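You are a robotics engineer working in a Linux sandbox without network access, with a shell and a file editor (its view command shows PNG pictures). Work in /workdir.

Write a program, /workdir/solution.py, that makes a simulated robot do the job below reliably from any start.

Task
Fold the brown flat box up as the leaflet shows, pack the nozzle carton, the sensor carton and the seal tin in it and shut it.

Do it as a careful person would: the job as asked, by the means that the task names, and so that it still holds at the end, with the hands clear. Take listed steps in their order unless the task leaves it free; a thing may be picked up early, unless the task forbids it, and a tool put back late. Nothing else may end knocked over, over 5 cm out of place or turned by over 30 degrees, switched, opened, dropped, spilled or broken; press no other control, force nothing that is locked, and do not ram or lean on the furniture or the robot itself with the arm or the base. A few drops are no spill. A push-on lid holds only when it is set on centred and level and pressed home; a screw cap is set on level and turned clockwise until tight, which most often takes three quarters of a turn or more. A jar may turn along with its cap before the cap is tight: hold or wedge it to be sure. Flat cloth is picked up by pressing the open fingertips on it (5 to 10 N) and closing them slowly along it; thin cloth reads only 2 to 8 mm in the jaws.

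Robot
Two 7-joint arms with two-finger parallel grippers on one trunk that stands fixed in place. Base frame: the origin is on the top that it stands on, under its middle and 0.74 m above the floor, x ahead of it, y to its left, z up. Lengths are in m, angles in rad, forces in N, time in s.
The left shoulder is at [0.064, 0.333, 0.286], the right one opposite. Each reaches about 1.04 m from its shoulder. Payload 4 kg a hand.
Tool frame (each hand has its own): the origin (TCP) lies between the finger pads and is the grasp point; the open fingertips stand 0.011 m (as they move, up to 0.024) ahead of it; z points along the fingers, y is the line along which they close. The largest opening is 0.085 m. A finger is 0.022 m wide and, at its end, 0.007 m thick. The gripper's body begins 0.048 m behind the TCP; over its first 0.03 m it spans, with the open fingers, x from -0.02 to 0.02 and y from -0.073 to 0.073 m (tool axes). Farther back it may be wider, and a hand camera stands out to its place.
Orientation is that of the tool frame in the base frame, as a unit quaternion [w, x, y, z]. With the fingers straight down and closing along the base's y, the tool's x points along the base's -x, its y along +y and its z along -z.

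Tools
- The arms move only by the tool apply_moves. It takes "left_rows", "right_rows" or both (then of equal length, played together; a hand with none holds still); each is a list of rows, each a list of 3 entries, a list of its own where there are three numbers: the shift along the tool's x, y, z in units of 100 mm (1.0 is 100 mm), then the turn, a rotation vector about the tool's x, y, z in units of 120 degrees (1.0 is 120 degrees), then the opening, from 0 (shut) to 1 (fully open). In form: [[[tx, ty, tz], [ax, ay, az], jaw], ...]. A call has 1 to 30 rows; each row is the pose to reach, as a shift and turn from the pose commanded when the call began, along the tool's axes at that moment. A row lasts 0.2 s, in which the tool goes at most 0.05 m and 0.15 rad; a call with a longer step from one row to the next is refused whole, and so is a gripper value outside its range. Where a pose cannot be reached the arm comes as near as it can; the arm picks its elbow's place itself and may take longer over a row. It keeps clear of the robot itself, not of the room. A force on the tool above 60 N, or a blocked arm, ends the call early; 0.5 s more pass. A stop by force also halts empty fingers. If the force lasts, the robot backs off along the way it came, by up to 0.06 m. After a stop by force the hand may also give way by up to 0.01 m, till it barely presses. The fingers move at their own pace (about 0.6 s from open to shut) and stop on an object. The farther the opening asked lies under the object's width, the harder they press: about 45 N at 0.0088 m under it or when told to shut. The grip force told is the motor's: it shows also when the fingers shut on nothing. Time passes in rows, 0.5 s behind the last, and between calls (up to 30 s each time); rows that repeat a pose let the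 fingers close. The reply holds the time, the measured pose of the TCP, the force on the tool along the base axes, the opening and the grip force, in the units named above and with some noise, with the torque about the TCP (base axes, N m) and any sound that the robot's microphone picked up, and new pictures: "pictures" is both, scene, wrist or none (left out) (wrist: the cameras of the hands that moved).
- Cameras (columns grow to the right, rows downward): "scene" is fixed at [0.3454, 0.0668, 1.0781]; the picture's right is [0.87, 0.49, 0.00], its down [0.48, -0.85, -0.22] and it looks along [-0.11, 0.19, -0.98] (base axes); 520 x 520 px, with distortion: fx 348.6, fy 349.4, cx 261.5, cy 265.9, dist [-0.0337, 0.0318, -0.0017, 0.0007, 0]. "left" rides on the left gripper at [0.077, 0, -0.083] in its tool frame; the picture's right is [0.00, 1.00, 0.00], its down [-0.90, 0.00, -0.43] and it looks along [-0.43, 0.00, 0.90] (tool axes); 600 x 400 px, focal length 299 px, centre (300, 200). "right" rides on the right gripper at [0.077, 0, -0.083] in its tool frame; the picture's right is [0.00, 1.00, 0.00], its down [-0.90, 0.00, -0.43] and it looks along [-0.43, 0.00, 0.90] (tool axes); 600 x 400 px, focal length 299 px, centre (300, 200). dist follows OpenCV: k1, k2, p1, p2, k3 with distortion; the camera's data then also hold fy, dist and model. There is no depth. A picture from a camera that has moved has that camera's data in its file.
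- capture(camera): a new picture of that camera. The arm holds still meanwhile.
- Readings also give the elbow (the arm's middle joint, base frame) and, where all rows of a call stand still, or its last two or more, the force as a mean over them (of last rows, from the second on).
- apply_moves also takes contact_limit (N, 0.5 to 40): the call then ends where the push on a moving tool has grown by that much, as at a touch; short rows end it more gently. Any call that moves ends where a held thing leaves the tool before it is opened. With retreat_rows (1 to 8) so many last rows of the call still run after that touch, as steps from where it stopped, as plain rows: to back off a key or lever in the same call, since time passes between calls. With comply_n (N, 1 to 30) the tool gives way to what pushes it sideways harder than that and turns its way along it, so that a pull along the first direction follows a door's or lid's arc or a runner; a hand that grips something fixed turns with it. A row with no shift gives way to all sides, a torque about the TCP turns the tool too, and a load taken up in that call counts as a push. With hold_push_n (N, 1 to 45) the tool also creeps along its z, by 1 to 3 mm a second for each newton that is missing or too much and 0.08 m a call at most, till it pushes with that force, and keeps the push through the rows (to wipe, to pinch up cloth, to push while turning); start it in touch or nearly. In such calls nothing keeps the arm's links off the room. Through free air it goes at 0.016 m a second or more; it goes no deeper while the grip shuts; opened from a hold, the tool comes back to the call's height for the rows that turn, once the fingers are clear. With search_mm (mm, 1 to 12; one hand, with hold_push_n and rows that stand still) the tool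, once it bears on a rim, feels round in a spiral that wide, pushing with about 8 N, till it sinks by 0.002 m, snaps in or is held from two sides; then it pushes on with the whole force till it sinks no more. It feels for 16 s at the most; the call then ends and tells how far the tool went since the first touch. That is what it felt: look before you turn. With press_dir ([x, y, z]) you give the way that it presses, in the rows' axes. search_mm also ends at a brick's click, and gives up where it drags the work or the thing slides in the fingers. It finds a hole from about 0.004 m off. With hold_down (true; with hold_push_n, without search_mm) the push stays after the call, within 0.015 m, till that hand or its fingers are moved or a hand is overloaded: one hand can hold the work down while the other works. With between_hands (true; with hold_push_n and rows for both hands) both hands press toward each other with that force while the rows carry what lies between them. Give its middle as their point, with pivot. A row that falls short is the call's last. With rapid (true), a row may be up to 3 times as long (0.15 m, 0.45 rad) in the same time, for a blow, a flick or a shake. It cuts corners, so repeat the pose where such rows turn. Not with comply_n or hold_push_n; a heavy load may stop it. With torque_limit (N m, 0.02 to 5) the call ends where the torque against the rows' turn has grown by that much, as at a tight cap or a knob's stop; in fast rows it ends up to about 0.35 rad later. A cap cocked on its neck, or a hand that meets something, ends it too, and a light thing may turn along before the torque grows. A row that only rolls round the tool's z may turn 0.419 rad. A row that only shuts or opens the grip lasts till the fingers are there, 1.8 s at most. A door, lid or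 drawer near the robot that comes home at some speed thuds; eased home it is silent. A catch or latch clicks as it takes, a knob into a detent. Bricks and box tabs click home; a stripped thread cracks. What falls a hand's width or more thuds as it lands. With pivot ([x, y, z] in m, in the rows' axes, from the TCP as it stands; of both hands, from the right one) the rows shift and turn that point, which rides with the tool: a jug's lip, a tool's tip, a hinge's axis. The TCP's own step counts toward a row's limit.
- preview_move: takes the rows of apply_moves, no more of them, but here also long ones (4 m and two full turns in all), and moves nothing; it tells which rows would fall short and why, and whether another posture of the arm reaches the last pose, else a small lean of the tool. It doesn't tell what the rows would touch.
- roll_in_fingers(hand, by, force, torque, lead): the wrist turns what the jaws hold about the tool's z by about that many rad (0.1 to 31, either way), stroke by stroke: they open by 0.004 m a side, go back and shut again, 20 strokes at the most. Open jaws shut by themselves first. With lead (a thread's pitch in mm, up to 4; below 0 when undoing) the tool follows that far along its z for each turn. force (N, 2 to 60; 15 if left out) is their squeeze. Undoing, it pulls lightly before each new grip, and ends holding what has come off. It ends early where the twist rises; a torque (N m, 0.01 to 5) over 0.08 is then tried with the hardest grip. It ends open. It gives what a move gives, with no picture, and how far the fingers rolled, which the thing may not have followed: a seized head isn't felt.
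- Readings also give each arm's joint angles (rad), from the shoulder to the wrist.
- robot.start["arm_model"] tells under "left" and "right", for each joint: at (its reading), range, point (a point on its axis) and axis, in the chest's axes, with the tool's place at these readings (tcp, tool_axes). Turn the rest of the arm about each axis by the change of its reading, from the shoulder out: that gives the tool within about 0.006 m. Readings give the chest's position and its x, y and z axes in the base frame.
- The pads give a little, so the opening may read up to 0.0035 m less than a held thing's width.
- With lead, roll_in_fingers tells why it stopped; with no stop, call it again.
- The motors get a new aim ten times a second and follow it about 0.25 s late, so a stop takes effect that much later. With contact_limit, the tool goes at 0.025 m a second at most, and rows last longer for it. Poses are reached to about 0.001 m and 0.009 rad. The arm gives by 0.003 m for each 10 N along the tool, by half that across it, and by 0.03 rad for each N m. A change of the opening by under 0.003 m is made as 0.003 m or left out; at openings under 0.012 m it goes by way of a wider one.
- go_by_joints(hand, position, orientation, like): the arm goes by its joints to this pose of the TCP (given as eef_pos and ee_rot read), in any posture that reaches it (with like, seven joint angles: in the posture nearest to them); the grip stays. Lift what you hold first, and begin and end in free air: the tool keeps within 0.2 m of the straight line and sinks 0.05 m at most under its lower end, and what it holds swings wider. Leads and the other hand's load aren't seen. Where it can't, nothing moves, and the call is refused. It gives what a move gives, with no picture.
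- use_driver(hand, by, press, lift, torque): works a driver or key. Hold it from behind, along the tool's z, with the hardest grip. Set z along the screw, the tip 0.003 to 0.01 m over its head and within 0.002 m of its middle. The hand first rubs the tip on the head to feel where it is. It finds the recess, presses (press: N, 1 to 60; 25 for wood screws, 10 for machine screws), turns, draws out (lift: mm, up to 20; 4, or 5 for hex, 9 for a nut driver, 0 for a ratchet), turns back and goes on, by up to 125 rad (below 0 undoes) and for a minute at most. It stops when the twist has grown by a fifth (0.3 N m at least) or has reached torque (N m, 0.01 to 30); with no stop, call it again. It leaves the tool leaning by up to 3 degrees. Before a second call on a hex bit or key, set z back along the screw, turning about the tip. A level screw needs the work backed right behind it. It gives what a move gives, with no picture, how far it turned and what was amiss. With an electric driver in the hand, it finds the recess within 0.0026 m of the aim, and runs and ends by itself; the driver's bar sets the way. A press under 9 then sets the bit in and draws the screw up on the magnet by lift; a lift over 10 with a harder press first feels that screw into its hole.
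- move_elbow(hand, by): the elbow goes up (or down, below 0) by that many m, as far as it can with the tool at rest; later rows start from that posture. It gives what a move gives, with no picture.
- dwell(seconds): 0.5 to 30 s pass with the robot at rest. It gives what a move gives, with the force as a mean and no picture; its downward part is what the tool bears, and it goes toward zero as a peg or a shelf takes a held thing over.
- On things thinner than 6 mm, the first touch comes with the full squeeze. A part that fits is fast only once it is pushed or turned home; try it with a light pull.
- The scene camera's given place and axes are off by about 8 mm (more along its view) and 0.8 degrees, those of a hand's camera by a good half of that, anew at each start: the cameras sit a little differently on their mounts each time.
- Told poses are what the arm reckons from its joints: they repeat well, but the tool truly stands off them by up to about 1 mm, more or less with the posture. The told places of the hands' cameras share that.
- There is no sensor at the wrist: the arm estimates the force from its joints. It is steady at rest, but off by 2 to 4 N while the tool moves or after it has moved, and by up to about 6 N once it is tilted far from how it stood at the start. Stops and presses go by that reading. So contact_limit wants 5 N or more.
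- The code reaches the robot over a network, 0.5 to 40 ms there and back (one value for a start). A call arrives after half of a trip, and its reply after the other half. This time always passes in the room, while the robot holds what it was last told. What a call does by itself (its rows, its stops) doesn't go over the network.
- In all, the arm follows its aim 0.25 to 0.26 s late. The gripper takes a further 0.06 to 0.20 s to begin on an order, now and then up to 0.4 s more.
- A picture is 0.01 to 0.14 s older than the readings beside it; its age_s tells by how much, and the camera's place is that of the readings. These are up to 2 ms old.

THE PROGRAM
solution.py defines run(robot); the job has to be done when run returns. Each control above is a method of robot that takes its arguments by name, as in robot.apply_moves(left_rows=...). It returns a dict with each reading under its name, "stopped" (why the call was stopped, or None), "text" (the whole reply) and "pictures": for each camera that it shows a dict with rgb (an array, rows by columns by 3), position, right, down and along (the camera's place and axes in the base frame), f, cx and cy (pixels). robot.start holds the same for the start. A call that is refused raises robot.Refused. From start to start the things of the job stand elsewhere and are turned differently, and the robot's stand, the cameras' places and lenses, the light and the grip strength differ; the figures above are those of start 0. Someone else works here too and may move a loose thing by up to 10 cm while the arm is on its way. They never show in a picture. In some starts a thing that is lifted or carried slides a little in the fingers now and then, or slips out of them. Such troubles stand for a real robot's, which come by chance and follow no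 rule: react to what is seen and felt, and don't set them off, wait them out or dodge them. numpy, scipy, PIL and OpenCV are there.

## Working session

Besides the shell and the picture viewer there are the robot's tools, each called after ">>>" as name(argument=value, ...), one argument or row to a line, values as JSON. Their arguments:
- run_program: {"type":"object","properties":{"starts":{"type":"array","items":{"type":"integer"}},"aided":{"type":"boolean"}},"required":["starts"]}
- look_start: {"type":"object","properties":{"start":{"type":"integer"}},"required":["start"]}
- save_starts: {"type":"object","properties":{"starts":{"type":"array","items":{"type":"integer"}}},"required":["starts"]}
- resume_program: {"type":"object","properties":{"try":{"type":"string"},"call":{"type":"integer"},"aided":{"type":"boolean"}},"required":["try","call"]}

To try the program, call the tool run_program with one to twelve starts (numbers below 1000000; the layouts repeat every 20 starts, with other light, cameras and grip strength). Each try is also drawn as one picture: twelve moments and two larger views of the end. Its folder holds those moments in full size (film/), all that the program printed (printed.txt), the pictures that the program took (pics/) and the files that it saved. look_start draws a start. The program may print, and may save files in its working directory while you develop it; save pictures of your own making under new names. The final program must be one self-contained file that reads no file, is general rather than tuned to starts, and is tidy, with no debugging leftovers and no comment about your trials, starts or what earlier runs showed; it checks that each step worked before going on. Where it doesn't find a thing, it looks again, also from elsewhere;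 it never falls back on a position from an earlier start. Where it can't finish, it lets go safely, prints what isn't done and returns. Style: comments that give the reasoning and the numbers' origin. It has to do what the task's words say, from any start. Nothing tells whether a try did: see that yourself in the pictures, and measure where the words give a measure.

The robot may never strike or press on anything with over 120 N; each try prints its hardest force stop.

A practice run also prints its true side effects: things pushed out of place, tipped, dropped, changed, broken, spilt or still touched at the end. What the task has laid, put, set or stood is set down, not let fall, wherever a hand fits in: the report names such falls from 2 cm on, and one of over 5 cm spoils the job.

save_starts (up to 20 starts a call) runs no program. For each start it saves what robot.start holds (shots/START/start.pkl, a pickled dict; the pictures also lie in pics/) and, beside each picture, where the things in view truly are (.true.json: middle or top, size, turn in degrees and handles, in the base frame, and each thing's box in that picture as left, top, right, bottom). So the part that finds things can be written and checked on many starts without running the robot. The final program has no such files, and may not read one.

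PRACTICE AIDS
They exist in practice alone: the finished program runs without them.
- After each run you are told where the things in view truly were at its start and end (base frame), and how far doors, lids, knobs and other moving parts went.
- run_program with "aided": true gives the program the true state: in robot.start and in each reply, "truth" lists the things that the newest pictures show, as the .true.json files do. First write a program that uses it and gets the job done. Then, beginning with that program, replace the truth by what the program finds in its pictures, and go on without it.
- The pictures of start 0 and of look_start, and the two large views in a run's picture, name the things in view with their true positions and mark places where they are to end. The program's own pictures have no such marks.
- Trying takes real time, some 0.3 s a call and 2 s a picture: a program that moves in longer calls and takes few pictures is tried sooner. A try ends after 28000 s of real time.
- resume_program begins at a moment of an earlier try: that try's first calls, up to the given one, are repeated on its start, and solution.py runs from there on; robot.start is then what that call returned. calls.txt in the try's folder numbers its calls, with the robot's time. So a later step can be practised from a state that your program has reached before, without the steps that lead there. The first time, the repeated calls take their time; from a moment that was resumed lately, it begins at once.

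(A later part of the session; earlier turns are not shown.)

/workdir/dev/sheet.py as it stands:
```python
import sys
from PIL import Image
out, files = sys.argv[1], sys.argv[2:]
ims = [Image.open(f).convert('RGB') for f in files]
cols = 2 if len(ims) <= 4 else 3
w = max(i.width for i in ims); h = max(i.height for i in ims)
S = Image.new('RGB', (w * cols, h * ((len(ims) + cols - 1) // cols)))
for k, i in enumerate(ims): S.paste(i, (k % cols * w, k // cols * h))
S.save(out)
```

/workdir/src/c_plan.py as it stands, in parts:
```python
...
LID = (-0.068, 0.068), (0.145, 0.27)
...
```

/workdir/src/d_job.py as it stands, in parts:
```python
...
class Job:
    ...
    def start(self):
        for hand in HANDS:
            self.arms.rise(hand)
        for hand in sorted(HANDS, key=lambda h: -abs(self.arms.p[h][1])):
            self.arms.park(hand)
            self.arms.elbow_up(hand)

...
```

>>> resume_program(
  try="runs/050_start2",
  call=317,
  aided=true,
)

```text
start 2: the program ran to its end; ended at 716 s after 75 calls; force stops 0; side effects: none; picture: runs/051_start2/film.png
truly, at the start (base frame, m): brown flat box middle [0.218, -0.082, 0.002], turned -4.0 degrees; nozzle carton middle [0.22, -0.401, 0.01], turned 21.0 degrees; brown flat box inside top [0.218, -0.08, 0.003], turned -4.0 degrees; seal tin middle [0.001, -0.168, 0.01], turned 114.0 degrees; brown flat box right front ear middle [0.321, -0.198, 0.002], turned to -0.0 degrees (shut 90.0, open 0.0); brown flat box right back ear middle [0.337, 0.015, 0.002], turned to 0.0 degrees (shut 90.0, open 0.0); brown flat box right lid wing middle [0.335, 0.12, 0.002], turned to 0.0 degrees (shut 90.0, open 0.0); brown flat box right side middle [0.329, -0.091, 0.002], turned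 to 0.0 degrees (shut 90.0, open 0.0); brown flat box inner wall middle [0.206, -0.243, 0.002], turned to 0.0 degrees (shut 90.0, open 0.0); brown flat box wall top middle [0.208, -0.216, 0.002], turned to -0.0 degrees (shut 90.0, open 0.0); brown flat box front wall middle [0.21, -0.188, 0.002], turned to -0.0 degrees (shut 90.0, open 0.0); brown flat box back wall middle [0.227, 0.024, 0.002], turned to -0.0 degrees (shut 90.0, open 0.0); brown flat box lid middle [0.234, 0.125, 0.002], turned to 0.0 degrees (shut 90.0, open 0.0)
truly, at the end (base frame, m): brown flat box middle [0.254, -0.085, 0.002], turned -1.0 degrees; brown flat box inside top [0.254, -0.083, 0.003], turned -1.0 degrees; sensor carton middle [0.19, 0.428, 0.01], turned -68.0 degrees; seal tin middle [0.001, -0.168, 0.01], turned 114.0 degrees; brown flat box wall top middle [0.253, -0.163, 0.05], turned to 93.2 degrees (shut 90.0, open 0.0); brown flat box front wall middle [0.253, -0.166, 0.026], turned to 89.4 degrees (shut 90.0, open 0.0); brown flat box inner wall middle [0.253, -0.159, 0.026], turned to 85.9 degrees (shut 90.0, open 0.0); brown flat box lid flap middle [0.253, -0.155, 0.024], turned to 84.8 degrees (shut 90.0, open 0.0); brown flat box lid middle [0.254, -0.077, 0.047], turned to 94.9 degrees (shut 90.0, open 0.0); brown flat box back wall middle [0.255, -0.002, 0.026], turned to 87.6 degrees (shut 90.0, open 0.0); brown flat box right lid wing middle [0.334, -0.081, 0.028], turned to 96.0 degrees (shut 90.0, open 0.0); brown flat box right side middle [0.34, -0.086, 0.026], turned to 89.9 degrees (shut 90.0, open 0.0); brown flat box left lid wing middle [0.173, -0.078, 0.028], turned to 92.8 degrees (shut 90.0, open 0.0); brown flat box left side middle [0.167, -0.083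, 0.026], turned to 90.1 degrees (shut 90.0, open 0.0); leaflet middle [-0.168, -0.068, 0.133], turned 91.0 degrees
truly, parts that move: brown flat box right front ear turns from 90 (shut) to 0 (open) degrees: -0 at the start, -0 to -0 on the way, -0 at the end; brown flat box right back ear turns from 90 (shut) to 0 (open) degrees: 0 at the start, 0 to 90 on the way, 89.4 at the end; brown flat box right lid wing turns from 90 (shut) to 0 (open) degrees: 0 at the start, 0 to 96.7 on the way, 96 at the end; brown flat box right side turns from 90 (shut) to 0 (open) degrees: 0 at the start, 0 to 90.1 on the way, 89.9 at the end; brown flat box inner wall turns from 90 (shut) to 0 (open) degrees: 0 at the start, 0 to 85.9 on the way, 85.9 at the end; brown flat box wall top turns from 90 (shut) to 0 (open) degrees: -0 at the start, -0 to 93.8 on the way, 93.2 at the end; brown flat box front wall turns from 90 (shut) to 0 (open) degrees: -0 at the start, -0 to 90.5 on the way, 89.4 at the end; brown flat box back wall turns from 90 (shut) to 0 (open) degrees: -0 at the start, -1 to 90.5 on the way, 87.6 at the end
[ 73] [ 0.2544 -0.0813 -0.0177] back=22 back_ear+=85 back_ear-=86 flap=54 front=89 inner=85 side+=90 side-=90 top=94 wing+=97 wing-=93
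[ 81] hold [ 0.5 -3.6 38.8]
[143]   #23 (90, 50) [0.0049 0.0283 0.1316] give [-0.1  0.2  0. ] [0.7 1.2 1.6] back=90 lid=49 flap=54 wing+=97 wing-=93 back ear+=90 
[152]   #27 holder off [0.0047 0.0282 0.1317] give [-0.3  0.1  0.1] [0.5 1.5 1.2] back=90 lid=48 flap=54 wing+=97 wing-=93 back ear+=90 
[161]   #31 (90, 68) [0.0047 0.018  0.1068] give [-0.3 -0.9 -0.2] [-0.8 -2.3  0.4] back=90 lid=66 flap=54 wing+=97 wing-=93 back ear+=90 
[171]   #36 ('tuck', 70) [ 0.0048 -0.1053  0.0818] give [-1.1 -1.4 -7.1] [ 1.2 -1.6  0. ] back=90 lid=66 flap=54 wing+=97 wing-=93 back ear+=90 
[179]   #40 ('tuck', 90) [ 0.0056 -0.0945  0.0742] give [-0.3 -2.2 -6.8] [ 1.7 -5.2  0.5] back=90 lid=65 flap=75 wing+=97 wing-=93 back ear+=90 
[185]   #44 ('tuck', 103) [ 0.0065 -0.0869  0.0749] give [ 0.7 -3.4 -3.3] [ 0.6 -8.2 10.3] back=90 lid=63 flap=86 wing+=97 wing-=93 back ear+=90 
[192]   #47 (90, 75) [0.0058 0.0155 0.101 ] give [ 0.8 -0.1  3.2] [0.3 2.3 5. ] back=90 lid=70 flap=106 wing+=97 wing-=93 back ear+=90 
[197]   #50 (90, 79) [0.0057 0.0139 0.0943] give [ 0.7 -0.3  1.9] [0.7 1.9 4. ] back=90 lid=76 flap=108 wing+=97 wing-=93 back ear+=90 
[201]   #53 (90, 83) [0.0057 0.0129 0.0892] give [ 0.7 -0.4  2.3] [-0.2  3.7  5.7] back=90 lid=80 flap=112 wing+=97 wing-=93 back ear+=90 
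[209]   #56 tucker off [0.0049 0.013  0.087 ] give [-0.1 -0.3  0.1] [ 0.1  0.9 -0.9] back=88 lid=84 flap=93 wing+=97 wing-=93 back ear+=90 
[214]   #59 (90, 87) [0.0046 0.0122 0.0821] give [-0.4 -0.5  0.8] [-1.7 -0.6  0.9] back=87 lid=88 flap=90 wing+=96 wing-=93 back ear+=89 
[220]   #62 (90, 90) [0.0045 0.0116 0.0767] give [-0.5 -0.9 -0.4] [-0.4 -1.3 -1.5] back=87 lid=92 flap=88 wing+=96 wing-=93 back ear+=89 
[225]   #65 pressed [0.0047 0.0116 0.0741] give [-0.3 -0.9  1. ] [-0.5 -1.1  1.7] back=88 lid=94 flap=86 wing+=96 wing-=93 back ear+=89 
[230]   #68 pressed [0.0049 0.0115 0.0726] give [-0.1 -1.   3.5] [-1.6 -0.1  8.4] back=88 lid=95 flap=85 wing+=96 wing-=93 back ear+=89 
[238]   #71 free [0.0047 0.0114 0.1494] give [-0.3 -1.1  0.3] [ 0.6 -1.3  0.2] back=88 lid=95 flap=85 wing+=96 wing-=93 back ear+=89 
[267]   #75 later [0.0047 0.0114 0.1494] give [-0.3 -1.1  0.3] [ 0.6 -1.3  0.2] back=88 lid=95 flap=85 wing+=96 wing-=93 back ear+=?
```

```bash
cd /workdir
cat dev/maps.py; cat dev/ortho.py; ls shots/3 shots/3/pics; python3 - <<'EOF'
import json,glob,numpy as np
for s in range(20):
    T={}
    for f in glob.glob(f'shots/{s}/pics/*.true.json'):
        d=json.load(open(f))
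        d=d if isinstance(d,list) else d.get('things',d)
        for t in d: T[t['name']]=t
    g=lambda n: ('%6.3f %6.3f %4d'%(*T[n]['centre'][:2],T[n]['yaw'])) if n in T else '        ?         '
    print('%2d'%s,'box',g('brown flat box'),'| noz',g('nozzle carton'),'| sen',g('sensor carton'),'| tin',g('seal tin'),'| leaf',g('leaflet'))
EOF
```

```text
import time
exec(open('src/a_geometry.py').read()); exec(open('src/c_plan.py').read())
room=Room(); room.leaflet=(0.33,0.0,0.0)
ang={}
for name in ['side+','side-','front ear+','front ear-','back ear+','back ear-','front','inner','wing+','wing-','flap']:
    t=time.time(); F=fold_for(name,ang); t1=time.time()-t
    print(name,len(F.work.strokes),len(F.hold.strokes),F.work.balls.shape,F.hold.balls.shape,'%.1fs'%t1)
    t=time.time(); n=0
    for x in (0.21,0.18,0.15,0.12):
        row=[]
        for y in np.arange(-0.25,0.26,0.05):
            p=F.plan((x,y,np.pi),room,[]); n+=1
            row.append('   . ' if p.hand is None else '%4.0f%s'%(p.score*1000,p.hand[0]))
        print('  ',x,''.join(row))
    print('   %.1f ms each'%((time.time()-t)/n*1000))
    ang[name]={'side':88,'front ear':74,'back ear':74,'front':45}.get(name.strip('+-'),90)
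    if name=='inner': ang.update(front=90,top=90)
import pickle, numpy as np, cv2, json, glob
def project(cam, P):
    d = P - np.asarray(cam['position'])
    z = d @ np.asarray(cam['along']); z = np.where(z > 1e-3, z, np.nan)
    x = d @ np.asarray(cam['right']) / z; y = d @ np.asarray(cam['down']) / z
    k1, k2, p1, p2, k3 = cam.get('dist', [0] * 5)
    r2 = x * x + y * y; g = 1 + k1 * r2 + k2 * r2 ** 2 + k3 * r2 ** 3
    xd = x * g + 2 * p1 * x * y + p2 * (r2 + 2 * x * x); yd = y * g + p1 * (r2 + 2 * y * y) + 2 * p2 * x * y
    return np.stack([cam['f'] * xd + cam['cx'], cam.get('fy', cam['f']) * yd + cam['cy']], -1)
if __name__ == '__main__':
    tiles = []
    res = 0.003
    for i in range(20):
        s = pickle.load(open(f'shots/{i}/start.pkl', 'rb')); cam = s['pictures']['scene']
        xs = np.arange(0.75, -0.55, -res); ys = np.arange(0.85, -0.85, -res)
        X, Y = np.meshgrid(xs, ys, indexing='ij')
        uv = np.nan_to_num(project(cam, np.stack([X, Y, 0 * X], -1)), nan=-5).astype(np.float32)
        im = cv2.remap(cam['rgb'], uv[..., 0], uv[..., 1], cv2.INTER_LINEAR)
        im = np.clip(im * 1.4, 0, 255).astype(np.uint8)
        px = lambda x, y: (int((0.85 - y) / res), int((0.75 - x) / res))
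        for x in np.arange(-0.4, 0.7, 0.2): cv2.line(im, px(x, 0.85), px(x, -0.85), (255, 255, 0), 1); cv2.putText(im, '%.1f' % x, px(x, 0.85), 0, 0.4, (255, 255, 0))
        for p in [(0, 0), (0.06, 0.33), (0.06, -0.33)]: cv2.circle(im, px(*p), int(0.046 / res), (255, 0, 0), 1)
        cv2.putText(im, str(i), (60, 30), 0, 1, (255, 0, 0), 2)
        tiles.append(im)
    for k, idx in enumerate([[0, 2, 10, 11, 13, 15, 1, 3, 4], [5, 6, 7, 8, 9, 12, 14, 16, 17]]):
        W = np.vstack([np.hstack([tiles[j] for j in idx[r * 3:r * 3 + 3]]) for r in range(3)])
        cv2.imwrite(f'/tmp/o{k}.png', W[..., ::-1])
shots/3:
pics
start.pkl

shots/3/pics:
000_left.json
000_left.png
000_left.true.json
000_right.json
000_right.png
000_right.true.json
000_scene.json
000_scene.png
000_scene.true.json
 0 box  0.106  0.165   18 | noz  0.138 -0.198  -15 | sen  0.255  0.532  -88 | tin  0.135 -0.084  -75 | leaf         ?         
 1 box  0.157 -0.115  172 | noz  0.138  0.181  -83 | sen  0.113 -0.604 -140 | tin  0.224  0.233   17 | leaf  0.478 -0.135  -93
 2 box  0.218 -0.082   -4 | noz  0.220 -0.401   21 | sen         ?          | tin  0.001 -0.168  114 | leaf         ?         
 3 box  0.183 -0.046  158 | noz  0.003  0.117  -75 | sen  0.129 -0.553 -160 | tin  0.143  0.219    8 | leaf  0.498 -0.177  -91
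 4 box  0.154  0.076 -179 | noz  0.256  0.361  -96 | sen  0.161 -0.355   72 | tin  0.158  0.362  157 | leaf  0.433  0.003 -103
 5 box  0.085  0.169 -171 | noz  0.320  0.326   71 | sen  0.181 -0.236   10 | tin         ?          | leaf  0.432  0.002 -108
 6 box  0.155  0.162  179 | noz  0.273  0.380  118 | sen  0.027 -0.197   17 | tin  0.191  0.504  -48 | leaf  0.476  0.032  -89
 7 box  0.079 -0.152  177 | noz  0.252  0.242  -10 | sen  0.144 -0.624  179 | tin -0.003  0.165   97 | leaf  0.415 -0.103  -72
 8 box  0.178 -0.040  150 | noz  0.153  0.320  114 | sen  0.241 -0.569  -87 | tin  0.009  0.160 -123 | leaf  0.482 -0.116  -90
 9 box  0.153 -0.007 -173 | noz  0.187  0.333 -164 | sen  0.310 -0.507   53 | tin  0.104  0.237 -148 | leaf  0.439  0.006  -87
10 box  0.235 -0.313  -15 | noz  0.298 -0.590 -105 | sen  0.218  0.075  -68 | tin  0.142 -0.544  161 | leaf         ?         
11 box  0.035  0.154   -5 | noz  0.051 -0.226  -27 | sen -0.014  0.645  -22 | tin  0.103 -0.123   84 | leaf         ?         
12 box  0.072 -0.149  174 | noz         ?          | sen  0.234 -0.487  -53 | tin         ?          | leaf  0.406 -0.242  -92
13 box  0.228  0.067   17 | noz  0.077 -0.120 -156 | sen  0.315  0.485  135 | tin  0.265 -0.265   15 | leaf         ?         
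14 box  0.183 -0.018  172 | noz  0.024  0.158   94 | sen  0.224 -0.489  -11 | tin  0.172  0.240  -79 | leaf  0.452 -0.242 -101
15 box  0.229  0.128    8 | noz  0.269 -0.164   43 | sen  0.024  0.596  103 | tin  0.124 -0.073    8 | leaf         ?         
16 box  0.161 -0.041 -179 | noz  0.252  0.228  -94 | sen  0.209 -0.514  145 | tin  0.158  0.241   38 | leaf  0.393 -0.276  -95
17 box  0.171  0.069  167 | noz  0.308  0.299   36 | sen  0.185 -0.435 -164 | tin  0.243  0.417    5 | leaf  0.497  0.003  -83
18 box  0.142  0.131 -173 | noz  0.309  0.386 -166 | sen  0.320 -0.278  134 | tin  0.150  0.532    4 | leaf  0.447  0.084  -72
19 box  0.138  0.144 -170 | noz  0.234  0.364  148 | sen  0.290 -0.267  -81 | tin  0.170  0.496  -26 | leaf  0.435  0.078  -77
```

```bash
cd /workdir && python3 dev/sheet.py pics/v1.png shots/3/pics/000_left.png shots/3/pics/000_right.png shots/11/pics/000_left.png shots/11/pics/000_right.png; cat shots/3/pics/000_left.json; python3 - <<'EOF'
import pickle
s=pickle.load(open('/workdir/shots/3/start.pkl','rb'))
print(s.keys()); print({k:(v if k!='rgb' else v.shape) for k,v in s['pictures']['left'].items()}); print(s['arm_model']['left'])
EOF
```

```text
{"position": [0.4657, -0.0363, 0.4037], "right": [0.0005, 1.0, -0.0016], "down": [0.9032, 0.0002, 0.4292], "along": [0.4292, -0.0017, -0.9032], "f": 299.0, "cx": 300.0, "cy": 200.0, "age_s": 0.036}dict_keys(['stopped', 'text', 'time', 'left_eef_pos', 'left_ee_rot', 'left_contact_force', 'left_torque', 'left_finger_gap', 'left_finger_force', 'left_joint angles', 'left_elbow', 'right_eef_pos', 'right_ee_rot', 'right_contact_force', 'right_torque', 'right_finger_gap', 'right_finger_force', 'right_joint angles', 'right_elbow', 'chest position', 'chest axes', 'pictures', 'arm_model'])
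{'position': array([ 0.4657, -0.0363,  0.4037]), 'right': array([ 5.0e-04,  1.0e+00, -1.6e-03]), 'down': array([9.032e-01, 2.000e-04, 4.292e-01]), 'along': array([ 0.4292, -0.0017, -0.9032]), 'f': 299.0, 'cx': 300.0, 'cy': 200.0, 'age_s': 0.036, 'rgb': (400, 600, 3)}
{'at': [0.59097, 0.78313, -0.18117, 0.65083, 0.12793, 1.71444, 2.44067], 'range': [[-3.05433, 3.05433], [-2.19911, 2.19911], [-3.05433, 3.05433], [0.03491, 2.53073], [-3.05433, 3.05433], [-2.04204, 2.04204], [-3.05433, 3.05433]], 'point': [[0.06, 0.33, -0.1283], [0.063, 0.3345, 0.0], [0.1898, 0.2571, 0.1491], [0.3089, 0.1696, 0.299], [0.4623, 0.0317, 0.3297], [0.5423, -0.0361, 0.3449], [0.5421, -0.0363, 0.1774]], 'axis': [[0.0, 0.0, -1.0], [0.5572, 0.8304, 0.0], [0.5859, -0.3931, 0.7087], [0.6541, 0.7457, -0.1271], [0.756, -0.6387, 0.1433], [0.6455, 0.7638, -0.0009], [-0.0004, -0.0008, -1.0]], 'slides': [False, False, False, False, False, False, False], 'tcp': [0.542, -0.0365, 0.0354], 'tool_axes': [[-1.0, 0.0007, 0.0004], [0.0007, 1.0, -0.0008], [-0.0004, -0.0008, -1.0]]}
```

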